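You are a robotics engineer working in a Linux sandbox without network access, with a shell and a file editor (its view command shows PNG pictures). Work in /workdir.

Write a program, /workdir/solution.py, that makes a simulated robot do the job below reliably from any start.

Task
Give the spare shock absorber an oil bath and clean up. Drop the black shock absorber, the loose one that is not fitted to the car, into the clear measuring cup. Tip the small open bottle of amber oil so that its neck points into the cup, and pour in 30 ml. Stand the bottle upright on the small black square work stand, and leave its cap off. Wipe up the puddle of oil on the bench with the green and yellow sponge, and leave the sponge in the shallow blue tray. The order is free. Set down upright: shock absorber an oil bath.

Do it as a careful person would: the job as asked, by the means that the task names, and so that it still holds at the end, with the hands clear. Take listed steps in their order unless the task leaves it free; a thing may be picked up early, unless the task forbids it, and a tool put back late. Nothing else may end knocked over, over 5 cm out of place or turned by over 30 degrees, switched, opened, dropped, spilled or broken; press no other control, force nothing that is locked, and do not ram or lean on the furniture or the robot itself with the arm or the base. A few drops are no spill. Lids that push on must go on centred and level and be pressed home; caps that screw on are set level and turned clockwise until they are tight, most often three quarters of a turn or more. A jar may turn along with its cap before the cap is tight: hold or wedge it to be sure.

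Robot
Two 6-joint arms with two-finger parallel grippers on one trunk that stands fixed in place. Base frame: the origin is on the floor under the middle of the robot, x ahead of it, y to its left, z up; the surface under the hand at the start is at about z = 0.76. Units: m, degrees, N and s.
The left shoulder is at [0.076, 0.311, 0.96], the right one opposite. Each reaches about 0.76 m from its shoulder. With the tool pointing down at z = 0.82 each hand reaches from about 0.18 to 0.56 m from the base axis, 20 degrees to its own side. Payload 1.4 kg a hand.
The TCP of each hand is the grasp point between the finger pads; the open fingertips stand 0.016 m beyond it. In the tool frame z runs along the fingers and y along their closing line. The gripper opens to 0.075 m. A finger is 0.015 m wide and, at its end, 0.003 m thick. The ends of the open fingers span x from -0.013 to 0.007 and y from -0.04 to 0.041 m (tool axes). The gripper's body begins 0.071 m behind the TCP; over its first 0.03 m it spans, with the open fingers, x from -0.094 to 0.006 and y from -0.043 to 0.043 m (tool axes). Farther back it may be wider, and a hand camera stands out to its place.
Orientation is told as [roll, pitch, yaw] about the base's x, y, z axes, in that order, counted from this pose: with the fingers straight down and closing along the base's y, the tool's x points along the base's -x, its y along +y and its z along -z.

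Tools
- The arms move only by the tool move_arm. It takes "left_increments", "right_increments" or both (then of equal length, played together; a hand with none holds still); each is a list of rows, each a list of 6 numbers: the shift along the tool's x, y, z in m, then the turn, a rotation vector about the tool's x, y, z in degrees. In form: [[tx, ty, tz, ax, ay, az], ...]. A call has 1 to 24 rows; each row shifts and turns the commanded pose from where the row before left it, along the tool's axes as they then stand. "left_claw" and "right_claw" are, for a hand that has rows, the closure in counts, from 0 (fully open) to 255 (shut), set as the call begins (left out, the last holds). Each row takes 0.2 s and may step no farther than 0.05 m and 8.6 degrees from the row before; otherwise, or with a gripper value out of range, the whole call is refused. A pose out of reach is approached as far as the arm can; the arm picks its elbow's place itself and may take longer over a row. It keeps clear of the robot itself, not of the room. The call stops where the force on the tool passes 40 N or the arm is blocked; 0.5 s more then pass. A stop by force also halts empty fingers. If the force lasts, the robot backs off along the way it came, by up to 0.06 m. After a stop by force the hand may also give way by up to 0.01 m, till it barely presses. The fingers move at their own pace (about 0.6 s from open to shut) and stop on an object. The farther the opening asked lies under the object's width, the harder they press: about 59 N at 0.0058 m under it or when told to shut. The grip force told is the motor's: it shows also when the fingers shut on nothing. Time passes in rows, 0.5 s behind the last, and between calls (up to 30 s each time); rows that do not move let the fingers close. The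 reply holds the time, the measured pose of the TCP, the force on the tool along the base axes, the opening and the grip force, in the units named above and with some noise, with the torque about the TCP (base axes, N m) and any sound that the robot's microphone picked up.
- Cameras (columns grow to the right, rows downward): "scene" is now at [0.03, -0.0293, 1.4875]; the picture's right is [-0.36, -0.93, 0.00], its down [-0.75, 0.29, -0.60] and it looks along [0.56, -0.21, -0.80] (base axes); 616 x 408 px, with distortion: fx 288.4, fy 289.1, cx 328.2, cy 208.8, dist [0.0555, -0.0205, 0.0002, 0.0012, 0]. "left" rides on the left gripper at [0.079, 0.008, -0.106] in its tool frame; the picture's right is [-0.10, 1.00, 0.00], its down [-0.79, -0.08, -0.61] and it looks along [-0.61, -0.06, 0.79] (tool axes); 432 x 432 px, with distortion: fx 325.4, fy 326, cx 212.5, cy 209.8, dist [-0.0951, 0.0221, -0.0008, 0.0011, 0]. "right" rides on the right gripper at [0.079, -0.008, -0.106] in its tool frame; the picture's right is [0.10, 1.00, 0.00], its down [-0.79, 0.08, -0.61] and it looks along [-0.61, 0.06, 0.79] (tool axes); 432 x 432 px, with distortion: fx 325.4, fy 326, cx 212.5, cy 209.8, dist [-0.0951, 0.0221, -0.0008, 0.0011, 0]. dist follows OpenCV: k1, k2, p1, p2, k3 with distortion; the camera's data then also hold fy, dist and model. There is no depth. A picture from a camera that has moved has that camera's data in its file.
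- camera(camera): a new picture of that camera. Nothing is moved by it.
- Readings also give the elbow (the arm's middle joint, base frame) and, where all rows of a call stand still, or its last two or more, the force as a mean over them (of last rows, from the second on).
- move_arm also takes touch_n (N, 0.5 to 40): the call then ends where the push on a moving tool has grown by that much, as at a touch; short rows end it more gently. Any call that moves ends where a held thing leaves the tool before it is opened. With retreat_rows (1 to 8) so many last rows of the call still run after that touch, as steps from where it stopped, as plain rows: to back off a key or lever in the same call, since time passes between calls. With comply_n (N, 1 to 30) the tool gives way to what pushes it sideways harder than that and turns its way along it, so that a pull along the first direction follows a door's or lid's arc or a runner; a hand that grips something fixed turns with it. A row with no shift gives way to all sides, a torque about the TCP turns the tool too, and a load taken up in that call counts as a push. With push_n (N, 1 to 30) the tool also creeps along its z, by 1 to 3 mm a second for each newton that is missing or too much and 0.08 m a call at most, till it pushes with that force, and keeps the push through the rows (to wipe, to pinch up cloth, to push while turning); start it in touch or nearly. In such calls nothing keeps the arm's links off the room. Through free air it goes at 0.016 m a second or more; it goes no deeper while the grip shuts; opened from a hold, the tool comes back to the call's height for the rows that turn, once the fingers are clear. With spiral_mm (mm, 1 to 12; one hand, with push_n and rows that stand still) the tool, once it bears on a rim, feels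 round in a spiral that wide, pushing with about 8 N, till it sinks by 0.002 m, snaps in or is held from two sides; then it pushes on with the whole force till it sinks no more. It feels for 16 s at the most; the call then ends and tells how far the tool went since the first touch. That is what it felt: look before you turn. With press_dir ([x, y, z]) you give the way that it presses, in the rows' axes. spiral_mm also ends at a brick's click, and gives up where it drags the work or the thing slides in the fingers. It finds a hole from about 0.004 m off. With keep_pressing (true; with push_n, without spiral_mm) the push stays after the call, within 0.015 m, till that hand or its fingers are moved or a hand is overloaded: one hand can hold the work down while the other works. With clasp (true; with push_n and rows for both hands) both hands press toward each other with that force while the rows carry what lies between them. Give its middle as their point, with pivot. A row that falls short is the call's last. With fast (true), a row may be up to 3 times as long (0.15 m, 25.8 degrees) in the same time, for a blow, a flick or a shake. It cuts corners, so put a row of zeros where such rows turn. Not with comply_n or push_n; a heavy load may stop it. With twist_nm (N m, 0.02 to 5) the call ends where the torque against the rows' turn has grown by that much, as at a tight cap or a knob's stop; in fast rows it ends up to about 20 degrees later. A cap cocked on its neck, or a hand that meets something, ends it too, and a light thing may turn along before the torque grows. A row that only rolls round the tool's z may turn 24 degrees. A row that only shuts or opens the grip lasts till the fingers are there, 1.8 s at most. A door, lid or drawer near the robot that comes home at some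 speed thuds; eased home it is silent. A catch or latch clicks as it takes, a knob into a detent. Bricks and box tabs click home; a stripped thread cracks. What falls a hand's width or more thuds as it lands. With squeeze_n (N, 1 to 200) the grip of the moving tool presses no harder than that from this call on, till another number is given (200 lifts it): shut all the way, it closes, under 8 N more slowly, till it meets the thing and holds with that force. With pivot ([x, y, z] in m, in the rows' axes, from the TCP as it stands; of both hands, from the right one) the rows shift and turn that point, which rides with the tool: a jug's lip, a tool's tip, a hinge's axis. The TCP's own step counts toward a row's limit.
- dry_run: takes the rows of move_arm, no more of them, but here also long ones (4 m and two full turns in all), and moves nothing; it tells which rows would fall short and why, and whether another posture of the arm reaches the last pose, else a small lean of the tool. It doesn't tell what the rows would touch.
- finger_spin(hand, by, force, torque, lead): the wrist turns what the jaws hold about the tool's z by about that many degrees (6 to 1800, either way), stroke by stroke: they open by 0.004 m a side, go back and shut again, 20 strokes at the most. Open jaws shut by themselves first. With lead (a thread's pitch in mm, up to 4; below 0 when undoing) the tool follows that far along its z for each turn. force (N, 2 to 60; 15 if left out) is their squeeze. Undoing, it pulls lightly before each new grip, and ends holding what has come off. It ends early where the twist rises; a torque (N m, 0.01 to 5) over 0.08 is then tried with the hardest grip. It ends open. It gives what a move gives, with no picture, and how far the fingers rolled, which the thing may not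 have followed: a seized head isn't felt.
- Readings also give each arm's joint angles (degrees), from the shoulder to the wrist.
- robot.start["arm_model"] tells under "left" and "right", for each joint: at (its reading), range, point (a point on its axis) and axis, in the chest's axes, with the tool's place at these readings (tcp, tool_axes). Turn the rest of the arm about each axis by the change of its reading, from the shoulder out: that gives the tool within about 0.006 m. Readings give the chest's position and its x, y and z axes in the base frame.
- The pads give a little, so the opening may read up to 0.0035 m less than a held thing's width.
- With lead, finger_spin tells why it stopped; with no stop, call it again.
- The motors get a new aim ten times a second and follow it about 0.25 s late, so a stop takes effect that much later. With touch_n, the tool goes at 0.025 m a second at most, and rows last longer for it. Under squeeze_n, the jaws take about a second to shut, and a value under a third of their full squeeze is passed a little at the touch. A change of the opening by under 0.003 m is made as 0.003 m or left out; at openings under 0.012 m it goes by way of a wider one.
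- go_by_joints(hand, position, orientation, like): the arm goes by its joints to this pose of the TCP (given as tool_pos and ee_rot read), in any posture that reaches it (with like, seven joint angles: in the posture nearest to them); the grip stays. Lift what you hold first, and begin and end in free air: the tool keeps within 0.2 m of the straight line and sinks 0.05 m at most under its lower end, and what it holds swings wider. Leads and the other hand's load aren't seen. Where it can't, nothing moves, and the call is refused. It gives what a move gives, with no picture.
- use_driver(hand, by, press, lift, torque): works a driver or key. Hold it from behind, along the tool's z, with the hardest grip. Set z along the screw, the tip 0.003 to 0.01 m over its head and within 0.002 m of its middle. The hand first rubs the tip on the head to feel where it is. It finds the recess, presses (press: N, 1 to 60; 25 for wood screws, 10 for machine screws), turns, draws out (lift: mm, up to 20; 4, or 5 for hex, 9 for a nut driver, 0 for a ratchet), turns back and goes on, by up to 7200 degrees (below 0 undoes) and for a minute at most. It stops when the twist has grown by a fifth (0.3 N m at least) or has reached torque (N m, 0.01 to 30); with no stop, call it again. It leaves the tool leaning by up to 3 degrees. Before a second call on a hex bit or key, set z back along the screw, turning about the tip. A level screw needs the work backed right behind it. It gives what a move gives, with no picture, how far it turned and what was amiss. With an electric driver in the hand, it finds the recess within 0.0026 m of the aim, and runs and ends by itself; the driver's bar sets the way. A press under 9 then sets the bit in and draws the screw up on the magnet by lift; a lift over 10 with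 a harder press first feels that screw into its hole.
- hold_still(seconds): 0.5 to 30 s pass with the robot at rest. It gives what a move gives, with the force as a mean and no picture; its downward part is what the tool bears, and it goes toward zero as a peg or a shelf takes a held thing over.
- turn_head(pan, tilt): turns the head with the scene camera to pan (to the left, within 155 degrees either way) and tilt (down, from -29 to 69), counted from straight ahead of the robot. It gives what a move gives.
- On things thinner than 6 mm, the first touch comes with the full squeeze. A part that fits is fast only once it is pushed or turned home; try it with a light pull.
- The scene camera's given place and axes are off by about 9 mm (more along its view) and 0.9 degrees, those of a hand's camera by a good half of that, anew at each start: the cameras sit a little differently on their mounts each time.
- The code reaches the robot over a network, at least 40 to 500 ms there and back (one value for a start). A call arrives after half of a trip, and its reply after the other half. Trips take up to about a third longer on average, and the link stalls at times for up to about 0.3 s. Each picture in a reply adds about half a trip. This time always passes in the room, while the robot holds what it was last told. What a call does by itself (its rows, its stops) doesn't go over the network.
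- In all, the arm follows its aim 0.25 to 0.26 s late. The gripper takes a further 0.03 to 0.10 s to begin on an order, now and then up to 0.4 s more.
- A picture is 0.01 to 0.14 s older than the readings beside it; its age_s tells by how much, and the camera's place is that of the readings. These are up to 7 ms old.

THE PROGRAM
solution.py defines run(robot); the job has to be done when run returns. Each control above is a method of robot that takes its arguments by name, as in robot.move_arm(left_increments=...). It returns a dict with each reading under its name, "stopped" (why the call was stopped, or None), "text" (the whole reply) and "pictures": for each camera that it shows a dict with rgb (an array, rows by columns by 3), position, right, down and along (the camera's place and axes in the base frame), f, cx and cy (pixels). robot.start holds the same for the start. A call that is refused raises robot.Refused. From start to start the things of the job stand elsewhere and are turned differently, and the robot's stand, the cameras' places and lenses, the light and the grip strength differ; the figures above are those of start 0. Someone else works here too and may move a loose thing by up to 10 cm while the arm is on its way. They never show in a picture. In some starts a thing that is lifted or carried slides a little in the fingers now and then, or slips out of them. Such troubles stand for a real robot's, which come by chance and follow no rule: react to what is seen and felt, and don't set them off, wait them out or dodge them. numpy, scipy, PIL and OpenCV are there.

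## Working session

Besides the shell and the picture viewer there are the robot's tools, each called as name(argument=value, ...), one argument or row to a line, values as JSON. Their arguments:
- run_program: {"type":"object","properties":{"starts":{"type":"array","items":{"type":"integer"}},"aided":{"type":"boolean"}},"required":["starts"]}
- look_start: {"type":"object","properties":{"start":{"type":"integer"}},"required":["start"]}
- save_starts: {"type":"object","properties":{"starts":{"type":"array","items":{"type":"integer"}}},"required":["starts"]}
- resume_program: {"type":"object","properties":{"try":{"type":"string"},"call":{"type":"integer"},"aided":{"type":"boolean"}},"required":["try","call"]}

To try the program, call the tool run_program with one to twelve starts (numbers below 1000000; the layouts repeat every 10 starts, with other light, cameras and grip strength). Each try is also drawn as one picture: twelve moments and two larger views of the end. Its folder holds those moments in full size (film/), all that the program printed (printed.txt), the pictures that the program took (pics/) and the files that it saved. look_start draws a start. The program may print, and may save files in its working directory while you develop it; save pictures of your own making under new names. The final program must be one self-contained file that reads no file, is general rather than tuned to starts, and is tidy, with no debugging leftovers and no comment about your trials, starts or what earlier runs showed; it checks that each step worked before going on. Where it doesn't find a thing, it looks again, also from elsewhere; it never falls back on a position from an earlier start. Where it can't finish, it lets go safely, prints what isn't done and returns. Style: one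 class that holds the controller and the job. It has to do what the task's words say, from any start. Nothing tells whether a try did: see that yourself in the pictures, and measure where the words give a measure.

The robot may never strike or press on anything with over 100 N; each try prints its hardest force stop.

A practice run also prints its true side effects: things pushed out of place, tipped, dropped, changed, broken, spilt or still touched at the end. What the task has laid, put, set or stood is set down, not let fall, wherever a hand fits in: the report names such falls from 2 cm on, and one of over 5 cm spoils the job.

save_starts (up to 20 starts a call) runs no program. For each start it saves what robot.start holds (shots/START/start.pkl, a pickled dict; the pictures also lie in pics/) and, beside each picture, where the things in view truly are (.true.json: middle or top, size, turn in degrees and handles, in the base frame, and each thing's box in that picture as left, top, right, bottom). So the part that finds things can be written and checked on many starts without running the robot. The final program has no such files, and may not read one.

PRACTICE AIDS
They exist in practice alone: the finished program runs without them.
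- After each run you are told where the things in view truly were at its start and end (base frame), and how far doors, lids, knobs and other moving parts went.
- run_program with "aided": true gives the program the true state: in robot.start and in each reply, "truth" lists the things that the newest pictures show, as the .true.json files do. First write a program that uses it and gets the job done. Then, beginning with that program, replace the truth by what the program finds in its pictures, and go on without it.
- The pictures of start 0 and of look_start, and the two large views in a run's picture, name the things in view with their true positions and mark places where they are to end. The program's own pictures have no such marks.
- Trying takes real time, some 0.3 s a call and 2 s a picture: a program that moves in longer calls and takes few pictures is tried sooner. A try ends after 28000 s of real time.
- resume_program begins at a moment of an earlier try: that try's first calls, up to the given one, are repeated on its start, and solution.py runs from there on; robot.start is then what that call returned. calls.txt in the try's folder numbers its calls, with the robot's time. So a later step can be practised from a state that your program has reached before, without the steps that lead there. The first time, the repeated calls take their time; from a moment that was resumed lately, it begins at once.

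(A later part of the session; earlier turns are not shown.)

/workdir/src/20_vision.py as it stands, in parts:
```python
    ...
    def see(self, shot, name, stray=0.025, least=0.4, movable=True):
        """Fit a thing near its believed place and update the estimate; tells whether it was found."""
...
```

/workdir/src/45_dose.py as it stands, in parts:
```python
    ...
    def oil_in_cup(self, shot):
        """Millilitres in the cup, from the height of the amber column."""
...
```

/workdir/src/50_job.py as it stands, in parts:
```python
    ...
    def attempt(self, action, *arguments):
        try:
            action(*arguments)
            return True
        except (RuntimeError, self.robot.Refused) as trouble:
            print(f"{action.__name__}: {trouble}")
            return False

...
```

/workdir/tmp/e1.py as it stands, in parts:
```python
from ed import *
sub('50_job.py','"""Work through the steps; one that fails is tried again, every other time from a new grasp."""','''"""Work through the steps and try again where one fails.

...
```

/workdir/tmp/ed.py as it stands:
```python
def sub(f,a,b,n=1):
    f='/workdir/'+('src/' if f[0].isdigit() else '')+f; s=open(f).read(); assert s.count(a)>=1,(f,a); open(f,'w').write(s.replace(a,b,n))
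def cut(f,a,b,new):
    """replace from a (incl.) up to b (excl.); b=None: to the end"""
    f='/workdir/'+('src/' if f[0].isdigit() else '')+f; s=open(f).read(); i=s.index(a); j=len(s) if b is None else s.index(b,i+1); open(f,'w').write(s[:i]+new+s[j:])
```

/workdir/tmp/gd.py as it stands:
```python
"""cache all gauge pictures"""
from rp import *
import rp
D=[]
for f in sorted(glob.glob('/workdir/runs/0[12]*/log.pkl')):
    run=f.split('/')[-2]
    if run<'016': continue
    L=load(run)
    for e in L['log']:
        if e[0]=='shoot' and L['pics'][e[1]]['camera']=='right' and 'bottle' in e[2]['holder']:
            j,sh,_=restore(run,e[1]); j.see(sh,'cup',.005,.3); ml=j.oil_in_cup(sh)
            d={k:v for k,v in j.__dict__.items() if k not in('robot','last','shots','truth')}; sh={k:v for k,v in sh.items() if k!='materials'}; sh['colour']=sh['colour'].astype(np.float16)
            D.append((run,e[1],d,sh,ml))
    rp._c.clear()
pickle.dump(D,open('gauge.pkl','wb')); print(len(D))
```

```bash
cd /workdir/tmp; python - <<'EOF'
from ed import *
sub('tmp/gd.py',"j.see(sh,'cup',.005,.3); ml=j.oil_in_cup(sh)","ok=j.see(sh,'cup',.005,.3)\n            if not ok: print('skip',run,e[1]); continue\n            ml=j.oil_in_cup(sh)")
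sub('50_job.py','except (RuntimeError, self.robot.Refused) as trouble:','except Exception as trouble:')
EOF
python gd.py; python gs.py
```

```text
skip 016_start33 70
skip 016_start33 74
skip 016_start35 47
372
016_start33 98 26.0 [0.54 0.88 0.91 0.7  1.   0.97 0.78 1.   0.97 0.8  0.95 0.97]
019_start63 33 16.6 [0.54 0.88 0.89 0.73 1.   0.97 0.79 1.01 0.97 0.87 0.96 0.98]
019_start63 35 28.3 [0.54 0.9  0.89 0.7  1.03 0.98 0.78 1.   0.97 0.87 0.97 0.98]
surface | just above | upper | outside  (light,b/r,b/g)
104
[[0.44 0.68 0.73 0.53 0.89 0.89 0.66 0.97 0.94 0.79 0.94 0.96]
 [0.48 0.71 0.74 0.54 0.92 0.89 0.67 0.97 0.95 0.84 0.95 0.97]
 [0.49 0.73 0.75 0.64 0.95 0.94 0.74 0.98 0.95 0.88 0.97 0.98]
 [0.54 0.76 0.78 0.76 0.98 0.95 0.8  0.98 0.96 0.98 0.99 0.99]
 [0.59 0.84 0.84 0.82 1.   0.97 0.84 1.   0.97 1.06 1.   1.  ]
 [0.61 0.88 0.88 0.86 1.05 1.   0.88 1.02 0.98 1.08 1.01 1.01]
 [0.62 0.9  0.91 0.87 1.07 1.02 0.91 1.03 1.   1.14 1.01 1.01]]
ratio surf/above
[[0.64 0.65 0.66 0.7  0.79 0.91 0.93]
 [0.72 0.73 0.75 0.78 0.83 0.87 0.88]
 [0.76 0.77 0.78 0.82 0.87 0.9  0.93]]
surf/upper
[[0.63 0.63 0.65 0.67 0.72 0.74 0.75]
 [0.7  0.72 0.74 0.77 0.82 0.87 0.9 ]
 [0.77 0.77 0.78 0.81 0.87 0.91 0.94]]
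above/upper
[[0.75 0.79 0.89 0.96 1.   1.01 1.02]
 [0.91 0.92 0.96 0.99 1.01 1.04 1.05]
 [0.92 0.93 0.97 1.   1.01 1.03 1.04]]
241
[[0.52 0.8  0.8  0.61 0.95 0.93 0.58 0.73 0.84 0.63 0.84 0.88]
 [0.58 0.93 0.93 0.66 0.96 0.94 0.74 0.97 0.95 0.9  0.97 0.98]
 [0.64 0.96 0.95 0.7  0.97 0.95 0.79 0.99 0.96 0.96 0.99 0.99]
 [0.69 1.   0.98 0.76 1.   0.97 0.83 1.01 0.98 1.04 1.   1.  ]
 [0.86 1.06 1.03 0.91 1.06 1.02 0.88 1.06 1.02 1.12 1.01 1.01]]
```

```bash
cd /workdir && ls && wc -l src/*.py dev/*.py && cat build.sh && ls runs | tail -30
```

```text
build.sh
dev
pics
runs
shots
solution.py
src
start0
tmp
  100 src/00_head.py
   94 src/05_models.py
  162 src/10_state.py
  275 src/20_vision.py
  130 src/30_motion.py
  228 src/40_plan.py
   72 src/45_dose.py
  296 src/50_job.py
    2 src/98_note.py
  111 dev/base.py
   18 dev/e1.py
   24 dev/ff.py
   70 dev/hooks.py
   66 dev/s1.py
   22 dev/x1.py
   25 dev/x2.py
   28 dev/x3.py
   10 dev/x4.py
    7 dev/x5.py
   34 dev/x6.py
 1774 total
#!/bin/bash
cd /workdir; cat src/*.py dev/hooks.py "$@" > solution.py; python -c "import ast;ast.parse(open('solution.py').read())"; wc -l solution.py
018_start52
018_start53
018_start54
018_start55
018_start56
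018_start57
018_start58
018_start59
019_start60
019_start61
019_start62
019_start63
019_start64
019_start65
019_start66
019_start67
019_start68
019_start69
020_start70
020_start71
020_start72
020_start73
020_start74
020_start75
020_start76
020_start77
020_start78
020_start79
020_start84
020_start85
```

```bash
cd /workdir && cat src/00_head.py src/05_models.py
```

```text
"""Oil bath for a shock absorber: pour the oil, stand the bottle away, put the shock in, wipe up.

Poses are 4x4 matrices in the base frame, lengths are metres and angles degrees. One Kalman filter
holds the errors of the arms and cameras together with the poses of the things; it is fed by
fitting the things' outlines to edges in the pictures.
"""
import re

import cv2
import numpy as np
from scipy import ndimage
from scipy.spatial.distance import cdist
from scipy.spatial.transform import Rotation

X, Y, Z = np.eye(3)
BENCH = 0.76
OPEN = 0.075
SIDES = ("left", "right")


def turn(vector):
    """Pose(s) turned by a rotation vector."""
    vector = np.asarray(vector, float)
    pose = np.tile(np.eye(4), vector.shape[:-1] + (1, 1))
    matrices = Rotation.from_rotvec(vector.reshape(-1, 3), degrees=True).as_matrix()
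    pose[..., :3, :3] = matrices.reshape(vector.shape + (3,))
    return pose


def about(axis, angle):
    return turn(np.multiply.outer(angle, axis))


def shift(vector):
    vector = np.asarray(vector, float)
    pose = np.tile(np.eye(4), vector.shape[:-1] + (1, 1))
    pose[..., :3, 3] = vector
    return pose


def along(axis, length):
    return shift(np.multiply.outer(length, axis))


def nudge(six):
    """Pose(s) from a shift and a rotation vector."""
    return shift(six[..., :3]) @ turn(six[..., 3:])


def place(pose):
    return pose[..., :3, 3]


def rotvec(pose):
    return Rotation.from_matrix(pose[..., :3, :3]).as_rotvec(degrees=True)


def heading(vector):
    return np.degrees(np.arctan2(vector[..., 1], vector[..., 0]))


def length(vector):
    return np.linalg.norm(vector, axis=-1)


def apply(pose, points):
    return points @ np.swapaxes(pose[..., :3, :3], -1, -2) + pose[..., None, :3, 3]


def hand(yaw, lean=0.0, side=0.0):
    """Tool attitude: fingers down, tipped forward by lean and sideways by side, facing yaw."""
    return about(Z, yaw) @ about(X, side) @ about(Y, 180.0 - np.asarray(lean))


def grid(*axes):
    """Every combination of the given values, one flat array for each argument."""
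    return [a.ravel().astype(float) for a in np.meshgrid(*axes, indexing="ij")]


def rings(profile, count=32):
    """Points of a body of revolution about z, from (height, radius) pairs."""
    angle = np.linspace(0, 2 * np.pi, count, endpoint=False)
    return np.array([(r * np.cos(a), r * np.sin(a), z) for z, r in profile for a in angle])


def pillow(wide, profile):
    """Points of the sponge between the fingers, where its ends bulge, from (height, inset) pairs."""
    across = np.sin(np.radians(np.linspace(-90, 90, 15)))
    return np.array([(end * (.048 - .003 * v ** 2 - .008 * v ** 18 - inset), v * (wide / 2 - inset), z)
                     for z, inset in profile for end in (-1, 1) for v in across])


def slab(long, wide, corner, profile):
    """Points of a box with rounded corners, from (height, inset) pairs."""
    angle = np.radians(np.linspace(0, 90, 5))
    return np.array([(i * (long / 2 - corner + (corner - inset) * np.cos(a)),
                      j * (wide / 2 - corner + (corner - inset) * np.sin(a)), z)
                     for z, inset in profile for i in (-1, 1) for j in (-1, 1) for a in angle])


def ramp(value, zero, one):
    return np.clip((value - zero) / (one - zero), 0, 1)


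# The things, each in a frame that lies in the middle of its foot.
CUP_HEIGHT, CUP_RIM, CUP_FOOT = 0.060, 0.0285, 0.0205
CUP_FLOOR, CUP_BORE, CUP_FLARE = 0.003, 0.0203, 0.114
MOUTH = 0.108
STAND_TOP = 0.050
TRAY_RIM, TRAY_FLOOR = 0.020, 0.003
BOTTLE = rings([(0, .022), (.023, .022), (.046, .022), (.058, .022), (.069, .022), (.077, .0175),
                (.085, .013), (.092, .0115), (.100, .0085), (MOUTH, .0085)], 10)
SHOCK_AXIS = along(Z, 0.008) @ about(Y, 90.0)

# Outlines: convex parts as (material, points, the span of heights whose outline can be trusted).
SHAPES = {
    "tray": [("blue", slab(.100, .075, .010, [(0, .002), (.003, 0), (.019, 0), (.020, .001)]), (-1, 1))],
    "sponge": [("green", slab(.090, .060, .008, [(.025, 0), (.030, 0), (.032, .002)]), (-1, 1)),
               ("sponge", slab(.090, .060, .008, [(0, .002), (.002, 0), (.030, 0)]), (-1, .022))],
    "stand": [("dark", slab(.100, .080, .008, [(.043, 0), (.048, 0), (.050, .002)]), (-1, 1)),
              ("dark", slab(.108, .086, .008, [(0, 0), (.006, 0)]), (-1, 1))],
    "shock": [("deep", apply(SHOCK_AXIS, rings([(-.022, .005), (-.018, .0078), (.018, .0078),
                                                (.022, .005)], 16)), (-1, 1)),
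              ("deep", apply(SHOCK_AXIS, rings([(-.0305, .001), (-.028, .003), (.028, .003),
                                                (.0305, .001)], 12)), (-1, 1))],
    "bottle": [("amber", rings([(.0013, .0203), (.004, .0209), (.030, .0209)]), (-1, .014)),
               ("collar", rings([(.0893, .0112), (.0903, .0121), (.0913, .0112)]), (-1, 1))],
    "cup": [("glass", rings([(0, CUP_FOOT), (CUP_HEIGHT, CUP_RIM)]), (-1, 1))],
}
SQUEEZED = [("green", pillow(.060, [(.025, 0), (.030, 0), (.032, .002)]), (-1, 1)),
            ("sponge", pillow(.064, [(0, .002), (.002, 0), (.030, 0)]), (-1, .022))]
SOAKED = [("green", 1.033 * SHAPES["sponge"][0][1], (-1, 1))]
FROM_ABOVE = {"bottle": [("shade", rings([(0, .021), (.002, .022), (.069, .022), (.092, .0115)]), (-1, .085))],
              "stand": [("dark", slab(.100, .080, .008, [(0, -.003), (.006, -.003), (.048, 0), (.050, .002)]), (-1, 1))]}
CLOUDS = {name: np.concatenate([part[1] for part in parts]) for name, parts in SHAPES.items()} | {"bottle": BOTTLE}
# What tells a thing from others of its outline: a material, and the points where it shows.
SIGNS = {"tray": ("blue", rings([(.004, .025)], 12)), "sponge": ("green", rings([(.032, .02)], 12)),
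         "stand": ("dark", rings([(.050, .03)], 12)), "cup": ("haze", rings([(.045, .015)], 12)),
         "shock": ("spring", np.outer(np.linspace(-.012, .012, 8), X) + .010 * Z),
         "bottle": ("golden", rings([(.004, .010), (.004, .017), (.065, .012)], 12))}
# Room taken on the bench: half length, half width, rounding around these, height.
FOOTPRINTS = {"tray": (.045, .033, .005, TRAY_RIM), "sponge": (.040, .025, .005, .032),
              "stand": (.047, .037, .005, STAND_TOP), "shock": (.023, 0, .008, .016),
              "bottle": (0, 0, .022, MOUTH), "cup": (0, 0, CUP_RIM, CUP_HEIGHT)}
ROUND = ("bottle", "cup")
ARM = {"bottle": "left", "shock": "left", "sponge": "right"}
# Least and greatest opening of a good hold, opening on the way there, opening asked, squeeze in N.
GRIPS = {"bottle": (.034, .048, OPEN, 0, 25), "shock": (.006, .021, .040, 0, 20),
         "sponge": (.020, .050, OPEN, .040, 200)}

# The steps in their order: the things that each needs, its tries, and what is amiss while it is not done.
STEPS = {"wipe": (("sponge",), 6, "the puddle is not wiped up"),
         "stow_sponge": (("sponge", "tray"), 6, "the sponge is not in the tray"),
         "seat_sponge": ((), 3, "the sponge does not lie flat in the tray"),
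         "pour": (("bottle", "cup"), 6, "the cup does not hold 30 ml of oil"),
         "stand_bottle": (("bottle", "stand"), 6, "the bottle is not on the work stand"),
         "bathe_shock": (("shock", "cup"), 6, "the shock absorber is not in the cup")}
PRESS_OPENING = 0.034

DOSE = 30.0
# Blur makes the column of oil look this much taller than the scale on the cup tells.
HALO = 0.0008
READY, FIRST, DEEPEST = 35.0, 70.0, 110.0
# Millilitres for each degree past the brink of pouring: in one short tip, and when left to drain.
TIP_YIELD, DRAIN_YIELD = 1.8, 4.5
NEVER = 1000.0

# The gripper in the tool frame; a finger's y counts outward from its pad.
FINGERTIP = np.array([(.005, 0, .016), (.005, .002, .016), (-.005, 0, .016), (.006, 0, 0), (.006, .0055, 0),
                      (-.020, 0, 0)])
FINGER_SHANK = np.array([(.006, .005, 0), (.006, .022, -.050), (.006, 0, -.050), (-.020, 0, 0),
                         (-.050, 0, -.035), (.006, 0, 0)])
FINGER_BALLS = np.array([(.004, .0015, .014, .002), (-.004, .0015, .014, .002), (.002, .004, -.005, .004),
                         (-.020, .004, -.005, .004), (0, .007, -.025, .007), (-.020, .007, -.025, .007),
                         (-.037, .007, -.027, .007), (-.004, .010, -.050, .011), (-.030, .010, -.050, .011),
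                         (-.060, .010, -.050, .011), (-.084, .010, -.062, .011)])
BODY_BALLS = np.array([(x, y, -.086, .017) for x in (-.079, -.044, -.009) for y in (-.028, 0, .028)]
                      + [(-.044, 0, -.125, .035), (-.044, 0, -.166, .040), (.079, 0, -.113, .024),
                         (.040, 0, -.113, .008)])

# Joints: azimuth, shoulder, elbow, wrist pitch, wrist yaw, roll.
UPPER_ARM, FOREARM, WRIST_LINK, SHOULDER_OFFSET, LIMB_RADIUS = 0.264, 0.2522, 0.074, 0.020, 0.06
TRUNK_FRONT, TRUNK_TOP = 0.17, 0.93
WRIST = np.array([-0.044, 0.0, -0.1664])
JOINT_LOW = np.array([-120, -88, 17, -74, -88, -118])
JOINT_HIGH = np.array([120, 118, 161, 101, 88, 118])
ELBOW_RESERVE = np.array([0, 0, 4, 0, 0, 0])
FRICTION = np.array([0.2, 0.7, 0.4, 0.25, 0.28, 0.33])
SAG = np.array([0.0, 0.05, -0.25, 0.15, 0.0, 0.0])
BOTTLE_SAG = np.array([0.0, -0.3, -0.2, -0.2, 0.0, 0.0])
SOFTNESS = np.array([0.4, 0.4, 0.37, 1.1, 1.1, 1.1])
DRIFT = np.array([0.15, 0.2, 0.2, 0.3, 0.3, 0.3])
```

```bash
cd /workdir && cat src/10_state.py src/20_vision.py
```

```text
class OilBath:
    def __init__(self, robot):
        self.robot = robot
        self.reading = start = robot.start
        chest = np.array(start["chest position"])
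        self.shoulder, self.mount = {}, {}
        for side in SIDES:
            points = np.array(start["arm_model"][side]["point"]) @ np.array(start["chest axes"]) + chest
            self.shoulder[side] = np.r_[points[0, :2], points[1, 2]]
            self.mount[side] = np.linalg.inv(self.read_pose(side)) @ self.told_pose(start["pictures"][side])
        self.command = {side: self.read_pose(side) for side in SIDES}
        self.lead = dict.fromkeys(SIDES, 0.0)
        self.posture = {side: self.joints(side) for side in SIDES}

        spreads = {("mount", "scene"): [.005, .005, .008, .6, .6, .6]}
        for side in SIDES:
            spreads["joints", side] = [.5, .6, .6, 2, 2, 2]
            spreads["drift", side] = DRIFT
            spreads["mount", side] = [.003, .003, .005, .4, .4, .4]
        spreads.update({name: np.zeros(6) for name in SHAPES})
        self.slot = {key: slice(6 * i, 6 * i + 6) for i, key in enumerate(spreads)}
        self.cov = np.diag(np.concatenate(list(spreads.values())) ** 2)
        self.state = np.zeros(len(self.cov))
        self.anchor = {}
        self.holder = {}
        self.support = {}
        self.origin = {}
        self.misses = {}
        self.white = {}
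        self.shots = {}
        self.done = set()
        self.poured = 0.0
        self.puddle = None

    # ---------------------------------------------------------------- kinematics

    def skeleton(self, side, q):
        """Shoulder, elbow and the two joints of the wrist."""
        slopes = np.radians(np.cumsum(q[..., 1:4], -1))
        links = np.stack([np.sin(slopes), 0 * slopes, np.cos(slopes)], -1) * [[UPPER_ARM], [FOREARM], [WRIST_LINK]]
        points = SHOULDER_OFFSET * X + np.tri(4, 3, -1) @ links
        return apply(shift(self.shoulder[side]) @ about(Z, q[..., 0]), points)

    def forward(self, side, q):
        return (shift(self.skeleton(side, q)[..., 3, :]) @ about(Z, q[..., 0]) @ about(Y, q[..., 1:4].sum(-1))
                @ about(X, -q[..., 4]) @ about(Z, q[..., 5]) @ shift(-WRIST))

    def inverse(self, side, pose):
        """Joint angles for a pose; a pose out of reach gives a straight elbow."""
        wrist = place(pose @ shift(WRIST)) - self.shoulder[side]
        azimuth = heading(wrist)
        local = about(Z, -azimuth) @ pose
        pitch = np.arctan2(local[..., 0, 2], local[..., 2, 2]) % (2 * np.pi)
        yaw = np.arcsin(np.clip(local[..., 1, 2], -1, 1))
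        roll = heading((about(X, np.degrees(yaw)) @ about(Y, -np.degrees(pitch)) @ local)[..., :3, 0])
        out = length(wrist[..., :2]) - SHOULDER_OFFSET - WRIST_LINK * np.sin(pitch)
        up = wrist[..., 2] - WRIST_LINK * np.cos(pitch)
        elbow = np.arccos(np.clip((out ** 2 + up ** 2 - UPPER_ARM ** 2 - FOREARM ** 2)
                                  / (2 * UPPER_ARM * FOREARM), -1, 1))
        shoulder = np.arctan2(out, up) - np.arctan2(FOREARM * np.sin(elbow), UPPER_ARM + FOREARM * np.cos(elbow))
        return np.stack([azimuth, *np.degrees([shoulder, elbow, pitch - shoulder - elbow, yaw]), roll], -1)

    def slack(self, side, pose):
        """How far the joints stay from their limits at a pose; below zero it is out of reach."""
        q = self.inverse(side, pose)
        return np.minimum(q - JOINT_LOW, JOINT_HIGH - q).min(-1)

    def read_pose(self, side):
        roll, pitch, yaw = self.reading[side + "_ee_rot"]
        return shift(self.reading[side + "_tool_pos"]) @ about(Z, yaw) @ about(Y, pitch) @ hand(0, 0, roll)

    def joints(self, side):
        return self.inverse(side, self.read_pose(side))

    def opening(self, side):
        return self.reading[side + "_opening"]

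    # ---------------------------------------------------------------- estimate

    def offsets(self, side, state=None):
        state = self.state if state is None else state
        return state[..., self.slot["joints", side]] + state[..., self.slot["drift", side]]

    def tool(self, side, state=None):
        return self.forward(side, self.joints(side) + self.offsets(side, state))

    def pose(self, name, state=None):
        """Where a thing is; the name of an arm stands for its tool."""
        if name in SIDES:
            return self.tool(name, state)
        if name not in self.anchor:
            raise RuntimeError(f"the {name} has not been found")
        state = self.state if state is None else state
        pose = self.anchor[name] @ nudge(state[..., self.slot[name]])
        return self.tool(self.holder[name], state) @ pose if name in self.holder else pose

    def grasp_of(self, name):
        """The tool's pose in the frame of the thing that it holds."""
        return np.linalg.inv(self.pose(name)) @ self.tool(self.holder[name])

    def loosened(self, name, spread):
        """The covariance with all that was known of one thing replaced by this spread."""
        cov, slot = self.cov.copy(), self.slot[name]
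        cov[slot], cov[:, slot] = 0, 0
        cov[slot, slot] = np.diag(np.square(spread))
        return cov

    def spread(self, name, size=1.0):
        """How far a thing may have got from where it is believed to be."""
        if name in self.holder:
            return size * np.array([.015, .003, .015, 3, 15, 0 if name in ROUND else 5])
        if self.support.get(name) == "tray":
            return size * np.array([.03, .03, .01, 15, 15, 15])
        return size * np.array([.03, .03, 0, 0, 0, 0 if name in ROUND else 15])

    def assume(self, name, pose, on=None, size=1.0):
        """Start afresh with a thing at this pose: on the bench, on another thing or on an arm."""
        self.holder.pop(name, None)
        self.support.pop(name, None)
        if on in SIDES:
            self.holder[name] = on
            pose = np.linalg.inv(self.tool(on)) @ pose
        elif on:
            self.support[name] = on
        self.anchor[name] = pose
        self.misses[name] = 0
        self.state[self.slot[name]] = 0
        self.cov = self.loosened(name, self.spread(name, size))

    def jostle(self, name, size):
        """Allow that a touch has shifted a thing."""
        self.cov[self.slot[name], self.slot[name]] += np.diag(self.spread(name, size) ** 2)

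    def age(self, side):
        """The part of an arm's error that goes with its posture fades as the arm moves on."""
        q, slot = self.joints(side), self.slot["drift", side]
        kept = np.exp(-length(q - self.posture[side]) / 60 - 0.02)
        self.posture[side] = q
        self.state[slot] *= kept
        self.cov[slot] *= kept
        self.cov[:, slot] *= kept
        self.cov[slot, slot] += np.diag((1 - kept ** 2) * DRIFT ** 2)

    def correct(self, shot, name, edges, state, cov, rounds=2):
        """Robust iterated Kalman update by edges: new state, covariance and how surprising it was."""
        points, pixels, normals, weights, scale = edges
        steps = np.vstack([np.zeros(len(state)), 1e-5 * np.eye(len(state))])
        depth = length(place(self.pose(name, state)) - place(self.camera(shot, state)))
        shared = 0.25 + (0.0004 * shot["f"] / depth) ** 2
        for _ in range(rounds):
            misses = ((self.pixels(shot, name, points, state + steps) - pixels) * normals).sum(-1)
            slope = (misses[1:] - misses[0]).T / 1e-5
            trust = weights / (1 + (misses[0] / scale) ** 2) + 1e-4
            noise = np.diag(0.5 * max(1, len(points) / 25) / trust) + shared * (1 + normals @ normals.T)
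            expected = slope @ cov @ slope.T
            gain = np.linalg.solve(expected + noise, slope @ cov).T
            news = slope @ (state - self.state) - misses[0]
            state = self.state + gain @ news
        pull = np.linalg.solve(expected + noise, news)
        cov = cov - gain @ slope @ cov
        return state, (cov + cov.T) / 2, pull @ expected @ pull

    # ---------------------------------------------------------------- vision

    @staticmethod
    def told_pose(picture):
        pose = shift(picture["position"])
        pose[:3, :3] = Rotation.from_matrix(np.c_[picture["right"], picture["down"], picture["along"]]).as_matrix()
        return pose

    def camera(self, shot, state=None):
        state = self.state if state is None else state
        name = shot["camera"]
        pose = self.tool(name, state) @ self.mount[name] if name in SIDES else self.told_pose(shot)
        return pose @ nudge(state[..., self.slot["mount", name]])

    @staticmethod
    def lens(shot, points):
        """Pixels of points given in the camera's frame."""
        depth = np.maximum(points[..., 2], 0.01)
        x, y = np.clip(points[..., 0] / depth, -1.5, 1.5), np.clip(points[..., 1] / depth, -1.5, 1.5)
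        k1, k2, p1, p2, k3 = shot["dist"]
        r = x * x + y * y
        gain = 1 + r * (k1 + r * (k2 + r * k3))
        return np.stack([shot["cx"] + shot["f"] * (x * gain + 2 * p1 * x * y + p2 * (r + 2 * x * x)),
                         shot["cy"] + shot["fy"] * (y * gain + 2 * p2 * x * y + p1 * (r + 2 * y * y))], -1)

    def pixels(self, shot, name, points, state=None):
        """Pixels of points given in a thing's frame, or in the base frame if there is no name."""
        frame = np.linalg.inv(self.camera(shot, state))
        return self.lens(shot, apply(frame @ self.pose(name, state) if name else frame, points))

    @staticmethod
    def sample(image, pixels, blank=np.nan):
        flat = np.asarray(pixels, np.float32).reshape(-1, pixels.shape[-2], 2)
        values = cv2.remap(image, flat, None, cv2.INTER_LINEAR, borderValue=(blank,) * 3)
        return values.reshape(pixels.shape[:-1] + image.shape[2:])

    @staticmethod
    def fill(mask, pixels):
        cv2.fillConvexPoly(mask, cv2.convexHull(np.round(pixels).astype(np.int32)), 1)

    def fingers(self, side, points):
        return [(points + Y * self.opening(side) / 2) * (1, sign, 1) for sign in (-1, 1)]

    def shoot(self, camera):
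        """A new picture, its colours scaled so that the bench is white."""
        shot = dict(self.robot.camera(camera=camera)["pictures"][camera], camera=camera, materials={})
        rgb = shot["rgb"].astype(np.float32)
        hidden = np.zeros(rgb.shape[:2], np.uint8)
        if camera in SIDES:
            self.age(camera)
            for finger in self.fingers(camera, np.r_[FINGERTIP, FINGER_SHANK, [(0, .03, -.075), (-.09, 0, -.075)]]):
                self.fill(hidden, self.pixels(shot, camera, finger))
            hidden[int(self.pixels(shot, camera, np.array([[.006, 0, -.057]]))[0, 1]):] = 1
        shot["gripper"] = cv2.dilate(hidden, np.ones((9, 9), np.uint8))
        bench = np.stack(grid(np.arange(.36, .75, .008), np.arange(-.4, .45, .008), [BENCH]), -1)
        colours = self.sample(np.where(shot["gripper"][..., None], 0, rgb), self.pixels(shot, None, bench), 0)
        low, high = colours.min(1), colours.max(1)
        colours = colours[(low > 70) & (low > 0.68 * high) & (high < 253)]
        if len(colours) > 40:
            self.white[camera] = np.median(colours[colours[:, 1] > 0.7 * np.percentile(colours[:, 1], 85)], 0)
        shot["colour"] = rgb / self.white.get(camera, np.percentile(rgb, 90, (0, 1))).astype(np.float32)
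        self.shots[camera] = shot
        return shot

    def material(self, shot, name):
        """An image that steps up by one from the surroundings into a material."""
        if name not in shot["materials"]:
            red, green, blue = np.moveaxis(cv2.GaussianBlur(shot["colour"], (0, 0), 0.7) + 0.02, -1, 0)
            light, warm, cool = (red + green + blue) / 3, red / green, blue / green
            scourer = ramp(warm, .95, .83) * ramp(cool, 1.0, .92)
            foam = ramp(cool, .75, .55) * ramp(warm, 1.45, 1.30)
            tinted = ramp(np.maximum(abs(warm - 1), abs(cool - 1)), .12, .3)
            image = {
                "green": lambda: scourer,
                "sponge": lambda: np.maximum(scourer, foam),
                "blue": lambda: ramp(blue / red, 1.2, 1.7),
                "collar": lambda: ramp(light / ndimage.grey_closing(light, 13), .85, .6) * ramp(blue / red, .72, .9),
                "dark": lambda: ramp(light, .70, .40) * (1 - tinted),
                "deep": lambda: np.maximum(ramp(light, .68, .40), tinted * ramp(warm, 1.1, 1.25)),
                "spring": lambda: ramp(warm, 1.08, 1.2) * ramp(cool, .88, 1.0) * ramp(light, .7, .5),
                "golden": lambda: ramp(blue / red, .94, .82) * ramp(warm, .97, 1.02) * ramp(warm, 1.65, 1.45),
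                "haze": lambda: ramp(light, .42, .52) * ramp(light, 1.02, .9) * (1 - tinted),
                "shade": lambda: np.where(ndimage.maximum_filter((light < .28) | (blue < .5 * red) | (warm < .8), 3),
                                          np.nan, -np.log(light) / .22),
                "bath": lambda: ramp(blue / red, .92, .80) * ramp(light, .2, .3),
                "black": lambda: ramp(red, .36, .26) * ramp(blue / red, .4, .6),
                "bench": lambda: ramp(light, .42, .52) * (1 - tinted),
                "amber": lambda: ramp(blue / red, .88, .70) * ramp(warm, 1.65, 1.45)
                * ramp(warm - 1, 0.01, 0.02 + 0.45 * abs(1 - cool)) ** 3,
                "oil": lambda: ramp(cool, .93, .84) * ramp(warm, 1.10, 1.06) * ramp(warm, .88, .94)
                * ramp(cool, .50, .60) * ramp(light, .35, .5),
                "glass": lambda: np.where(ndimage.maximum_filter((light < .42) | (tinted > .3), 3),
                                          np.nan, -np.log(light) / .18),
            }[name]()
            shot["materials"][name] = image.astype(np.float32)
        return shot["materials"][name]

    def parts(self, shot, name):
        if name == "sponge" and name in self.holder:
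            return SQUEEZED
        if self.support.get(name) == "tray":
            return SOAKED
        if name == "bottle" and name in self.holder and self.tilt() > 50:
            return SHAPES[name][1:]
        if name in SIDES:
            return ([("dark", tip, (.001, 1)) for tip in self.fingers(name, FINGERTIP)]
                    + [("dark", shank, (-.035, -.004)) for shank in self.fingers(name, FINGER_SHANK)])
        return FROM_ABOVE[name] if name in FROM_ABOVE and self.steepness(shot, name) > 38 else SHAPES[name]

    def steepness(self, shot, name):
        """How far from above a camera looks at a thing."""
        eye = place(np.linalg.inv(self.pose(name)) @ self.camera(shot))
        return np.degrees(np.arcsin(eye[2] / length(eye)))

    def outline(self, shot, name, state=None, parts=None):
        """Samples of a thing's outline for each part: material, points, pixels, outward normals.

        Also returns the share of the outline that the camera can see.
        """
        frame = np.linalg.inv(self.camera(shot, state)) @ self.pose(name, state)
        hulls, found, total = [], [], 0
        for material, points, span in parts or self.parts(shot, name):
            pixels = self.lens(shot, apply(frame, points))
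            order = cv2.convexHull(pixels.astype(np.float32), returnPoints=False).ravel()
            order = np.r_[order, order[0]]
            sides = np.diff(pixels[order], axis=0)
            normals = sides[:, ::-1] * (1, -1) / (length(sides)[:, None] + 1e-9)
            hulls.append((material, span, points[order], pixels[order], normals))
        for material, (low, high), corners, polygon, normals in hulls:
            run = np.r_[0, np.cumsum(length(np.diff(polygon, axis=0)))]
            at = np.arange(0.5, run[-1], max(2.0, run[-1] / 70))
            points = np.stack([np.interp(at, run, c) for c in corners.T], -1)
            pixels, outward = self.lens(shot, apply(frame, points)), normals[np.searchsorted(run, at) - 1]
            keep = (points[:, 2] > low) & (points[:, 2] < high)
            for other in hulls:
                if other[0] == material and other[3] is not polygon:
                    keep &= (((pixels + 2 * outward)[:, None] - other[3][:-1]) * other[4]).sum(-1).max(1) > 0
            total += keep.sum()
            keep &= ((pixels > 4) & (pixels < np.array(shot["rgb"].shape[1::-1]) - 5)).all(1)
            keep[keep] = shot["hidden"][tuple(pixels[keep].astype(int).T[::-1])] == 0
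            if keep.any():
                found.append((material, points[keep], pixels[keep], outward[keep]))
        return found, sum(len(part[1]) for part in found) / max(total, 1)

    def hide(self, shot, name, covers):
        """Mark what the gripper and the covering things hide from view."""
        shot["hidden"] = shot["gripper"] * (name not in SIDES)
        for other in covers:
            if (apply(np.linalg.inv(self.camera(shot)) @ self.pose(other), CLOUDS[other])[:, 2] > 0.03).all():
                self.fill(shot["hidden"], self.pixels(shot, other, CLOUDS[other]))

    def masked(self, shot, material):
        return np.where(shot["hidden"], np.float32(np.nan), self.material(shot, material))

    @staticmethod
    def balance(normals):
        """Weights that give each direction of an outline the same say."""
        weights = 1 / (2 + (np.maximum(normals @ normals.T, 0) ** 8).sum(1))
        return weights / weights.sum()

    def slide(self, shot, outline, reach):
        """The shift in the picture, within reach, that lays an outline best on its material."""
        _, pixels, normals = map(np.concatenate, list(zip(*outline))[1:])
        gap = 1.2 + 0.025 * np.ptp(pixels, axis=0).max()
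        weights = self.balance(normals)
        shifts = np.stack(grid(*[np.linspace(-reach, reach, 2 * int(reach / max(1, gap / 2)) + 1)] * 2), -1)
        scores = []
        for material, _, pixels, normals in outline:
            outer = inner = self.masked(shot, material)
            if material in ("collar", "deep") and shot["camera"] in SIDES:
                inner = ndimage.maximum_filter(np.nan_to_num(outer), int(gap) * 2 - 1)
            moved = pixels + shifts[:, None]
            inside = self.sample(inner, moved - gap * normals)
            outside = np.maximum(self.sample(outer, moved + gap * normals), self.sample(outer, moved + 2.5 * gap * normals))
            scores.append(np.nan_to_num(np.clip(inside - outside, -0.3, 1)))
        score = np.concatenate(scores, 1) @ weights
        best = np.argmax(score - 0.03 * length(shifts) / reach)
        return shifts[best], score[best]

    def edges(self, shot, outline, reach):
        """The edge across each sample of an outline: points, pixels, normals, weights, scale."""
        offsets = np.arange(-reach - 2, reach + 2.1, 0.5)
        rows = []
        for material, points, pixels, normals in outline:
            line = pixels[:, None] + offsets[:, None] * normals[:, None]
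            level = self.sample(self.masked(shot, material), line)
            step = np.nan_to_num(np.clip(np.fmax(level[:, :-8], level[:, 2:-6]) - level[:, 8:], 0, 1))
            colour = ndimage.gaussian_filter1d(self.sample(shot["colour"], line, 0), 1.6, axis=1, order=1)
            score = step * length(colour)[:, 4:-4]
            best = (score * np.exp(-(offsets[4:-4] / (1.5 * reach)) ** 2)).argmax(1)
            near = np.abs(np.arange(score.shape[1]) - best[:, None]) <= 2
            peak = (score * near) ** 2 + 1e-12 * near
            across = peak @ offsets[4:-4] / peak.sum(1)
            rows.append((points, pixels + across[:, None] * normals, normals, step[np.arange(len(best)), best]))
        return (*map(np.concatenate, zip(*rows)), reach / 2)

    def see(self, shot, name, stray=0.025, least=0.4, movable=True):
        """Fit a thing near its believed place and update the estimate; tells whether it was found."""
        def distance(thing):
            return length(place(self.pose(thing) @ along(Z, FOOTPRINTS[thing][3])) - place(self.camera(shot)))

        self.hide(shot, name, [] if name in SIDES or name in self.holder else
                  [other for other in self.anchor if other != "cup" and distance(other) < distance(name)])
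        outline, visible = self.outline(shot, name)
        if visible < 0.3:
            return False
        loose = self.cov if name in SIDES else self.loosened(name, self.spread(name))
        steps = np.vstack([np.zeros(len(self.state)), 1e-5 * np.eye(len(self.state))])
        middle = self.pixels(shot, name, outline[0][1].mean(0)[None], self.state + steps)[:, 0]
        slope = (middle[1:] - middle[0]).T / 1e-5
        depth = length(place(self.pose(name)) - place(self.camera(shot)))
        reach = 0 if stray is None else 3 * np.sqrt(np.diag(slope @ self.cov @ slope.T).max()) + stray * shot["f"] / depth
        offset, _ = self.slide(shot, outline, np.clip(reach, 3, 30 if name in self.holder else 90))
        points, pixels, normals = map(np.concatenate, list(zip(*outline))[1:])
        edges = (points, pixels + offset, normals, np.full(len(points), 0.1), 100.0)
        state = self.correct(shot, name, edges, self.state, loose)[0]
        for reach in (3, 2, 2) if shot["camera"] == "scene" else (7, 5, 3, 2):
            outline, visible = self.outline(shot, name, state)
            if visible < 0.3:
                return False
            edges = self.edges(shot, outline, reach)
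            state, cov, surprise = self.correct(shot, name, edges, state, loose)
        points, pixels, normals, weights, _ = edges
        misses = ((self.pixels(shot, name, points, state) - pixels) * normals).sum(-1)
        quality = self.balance(normals) @ (weights * (np.abs(misses) < 1.2 + 0.0008 * shot["f"] / depth))
        self.note("see", shot, name, state, edges, quality, surprise)
        if quality < least or surprise > 25:
            return False
        *unmoved, surprise = self.correct(shot, name, edges, state, self.cov, rounds=1)
        self.note("unmoved", surprise)
        if surprise < 14:
            self.state, self.cov = unmoved
        elif movable:
            self.state, self.cov = state, cov
        return surprise < 14 or movable

    def search(self, shot, name, within):
        """Look for a thing in a picture taken from above: within reach of its last place, if it had one."""
        material, points, _ = FROM_ABOVE.get(name, SHAPES[name])[0]
        sign, marks = SIGNS[name]
        self.hide(shot, name, self.holder)
        xs, ys = np.arange(.28, .84, .004), np.arange(-.50, .50, .004)
        spots = np.stack(grid(xs, ys, [BENCH]), -1).reshape(len(xs), len(ys), 3)
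        view = self.sample(self.masked(shot, material), self.pixels(shot, None, spots + Z * points[:, 2].mean()))
        view = np.clip(np.nan_to_num(view), 0, 1.5)
        blur = np.ptp(points[:, 1]) / 3 / .004
        blob = ndimage.gaussian_filter(view, blur) - ndimage.gaussian_filter(view, 2.5 * blur)
        near = name not in self.anchor or length((spots - self.spot(name))[..., :2]) < within
        peaks = np.argwhere((blob == ndimage.maximum_filter(blob, 5)) & (blob > 0.03) & near)
        peaks = peaks[np.argsort(-blob[tuple(peaks.T)])[:80 if name in ROUND else 14]]
        before = dict(self.anchor), dict(self.support), self.state.copy(), self.cov
        guesses = []
        for spot in spots[tuple(peaks.T)]:
            for yaw in [0.0] if name in ROUND else np.arange(0.0, 180, 12):
                self.assume(name, shift(spot) @ about(Z, yaw))
                outline, visible = self.outline(shot, name)
                if visible < 0.6:
                    continue
                corner = self.pixels(shot, None, spot + np.array([0 * X, 0.01 * X, 0.01 * Y]))
                scale = (corner[1:] - corner[0]).T / 0.01
                offset, score = self.slide(shot, outline, length(scale[:, 1]) * (0.028 if name in ROUND else 0.014))
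                shown = np.sort(np.nan_to_num(self.sample(self.masked(shot, sign), self.pixels(shot, name, marks) + offset)))
                pose = shift(np.r_[np.linalg.solve(scale, offset), 0]) @ self.anchor[name]
                if all(self.aside(other, place(pose)[None]) > sum(FOOTPRINTS[name][1:3]) - 0.007
                       for other in self.standing([name])):
                    guesses.append((score * np.sqrt(shown[len(shown) * 2 // 3:].mean()), pose))
        if guesses:
            score, pose = max(guesses, key=lambda guess: guess[0])
            self.note("search", name, sorted(((round(float(g[0]), 2), place(g[1])[:2]) for g in guesses), key=lambda g: -g[0]))
            self.assume(name, pose)
            if score > 0.55 and self.see(shot, name, stray=None):
                return True
        self.anchor, self.support, self.state, self.cov = before
        return False
```

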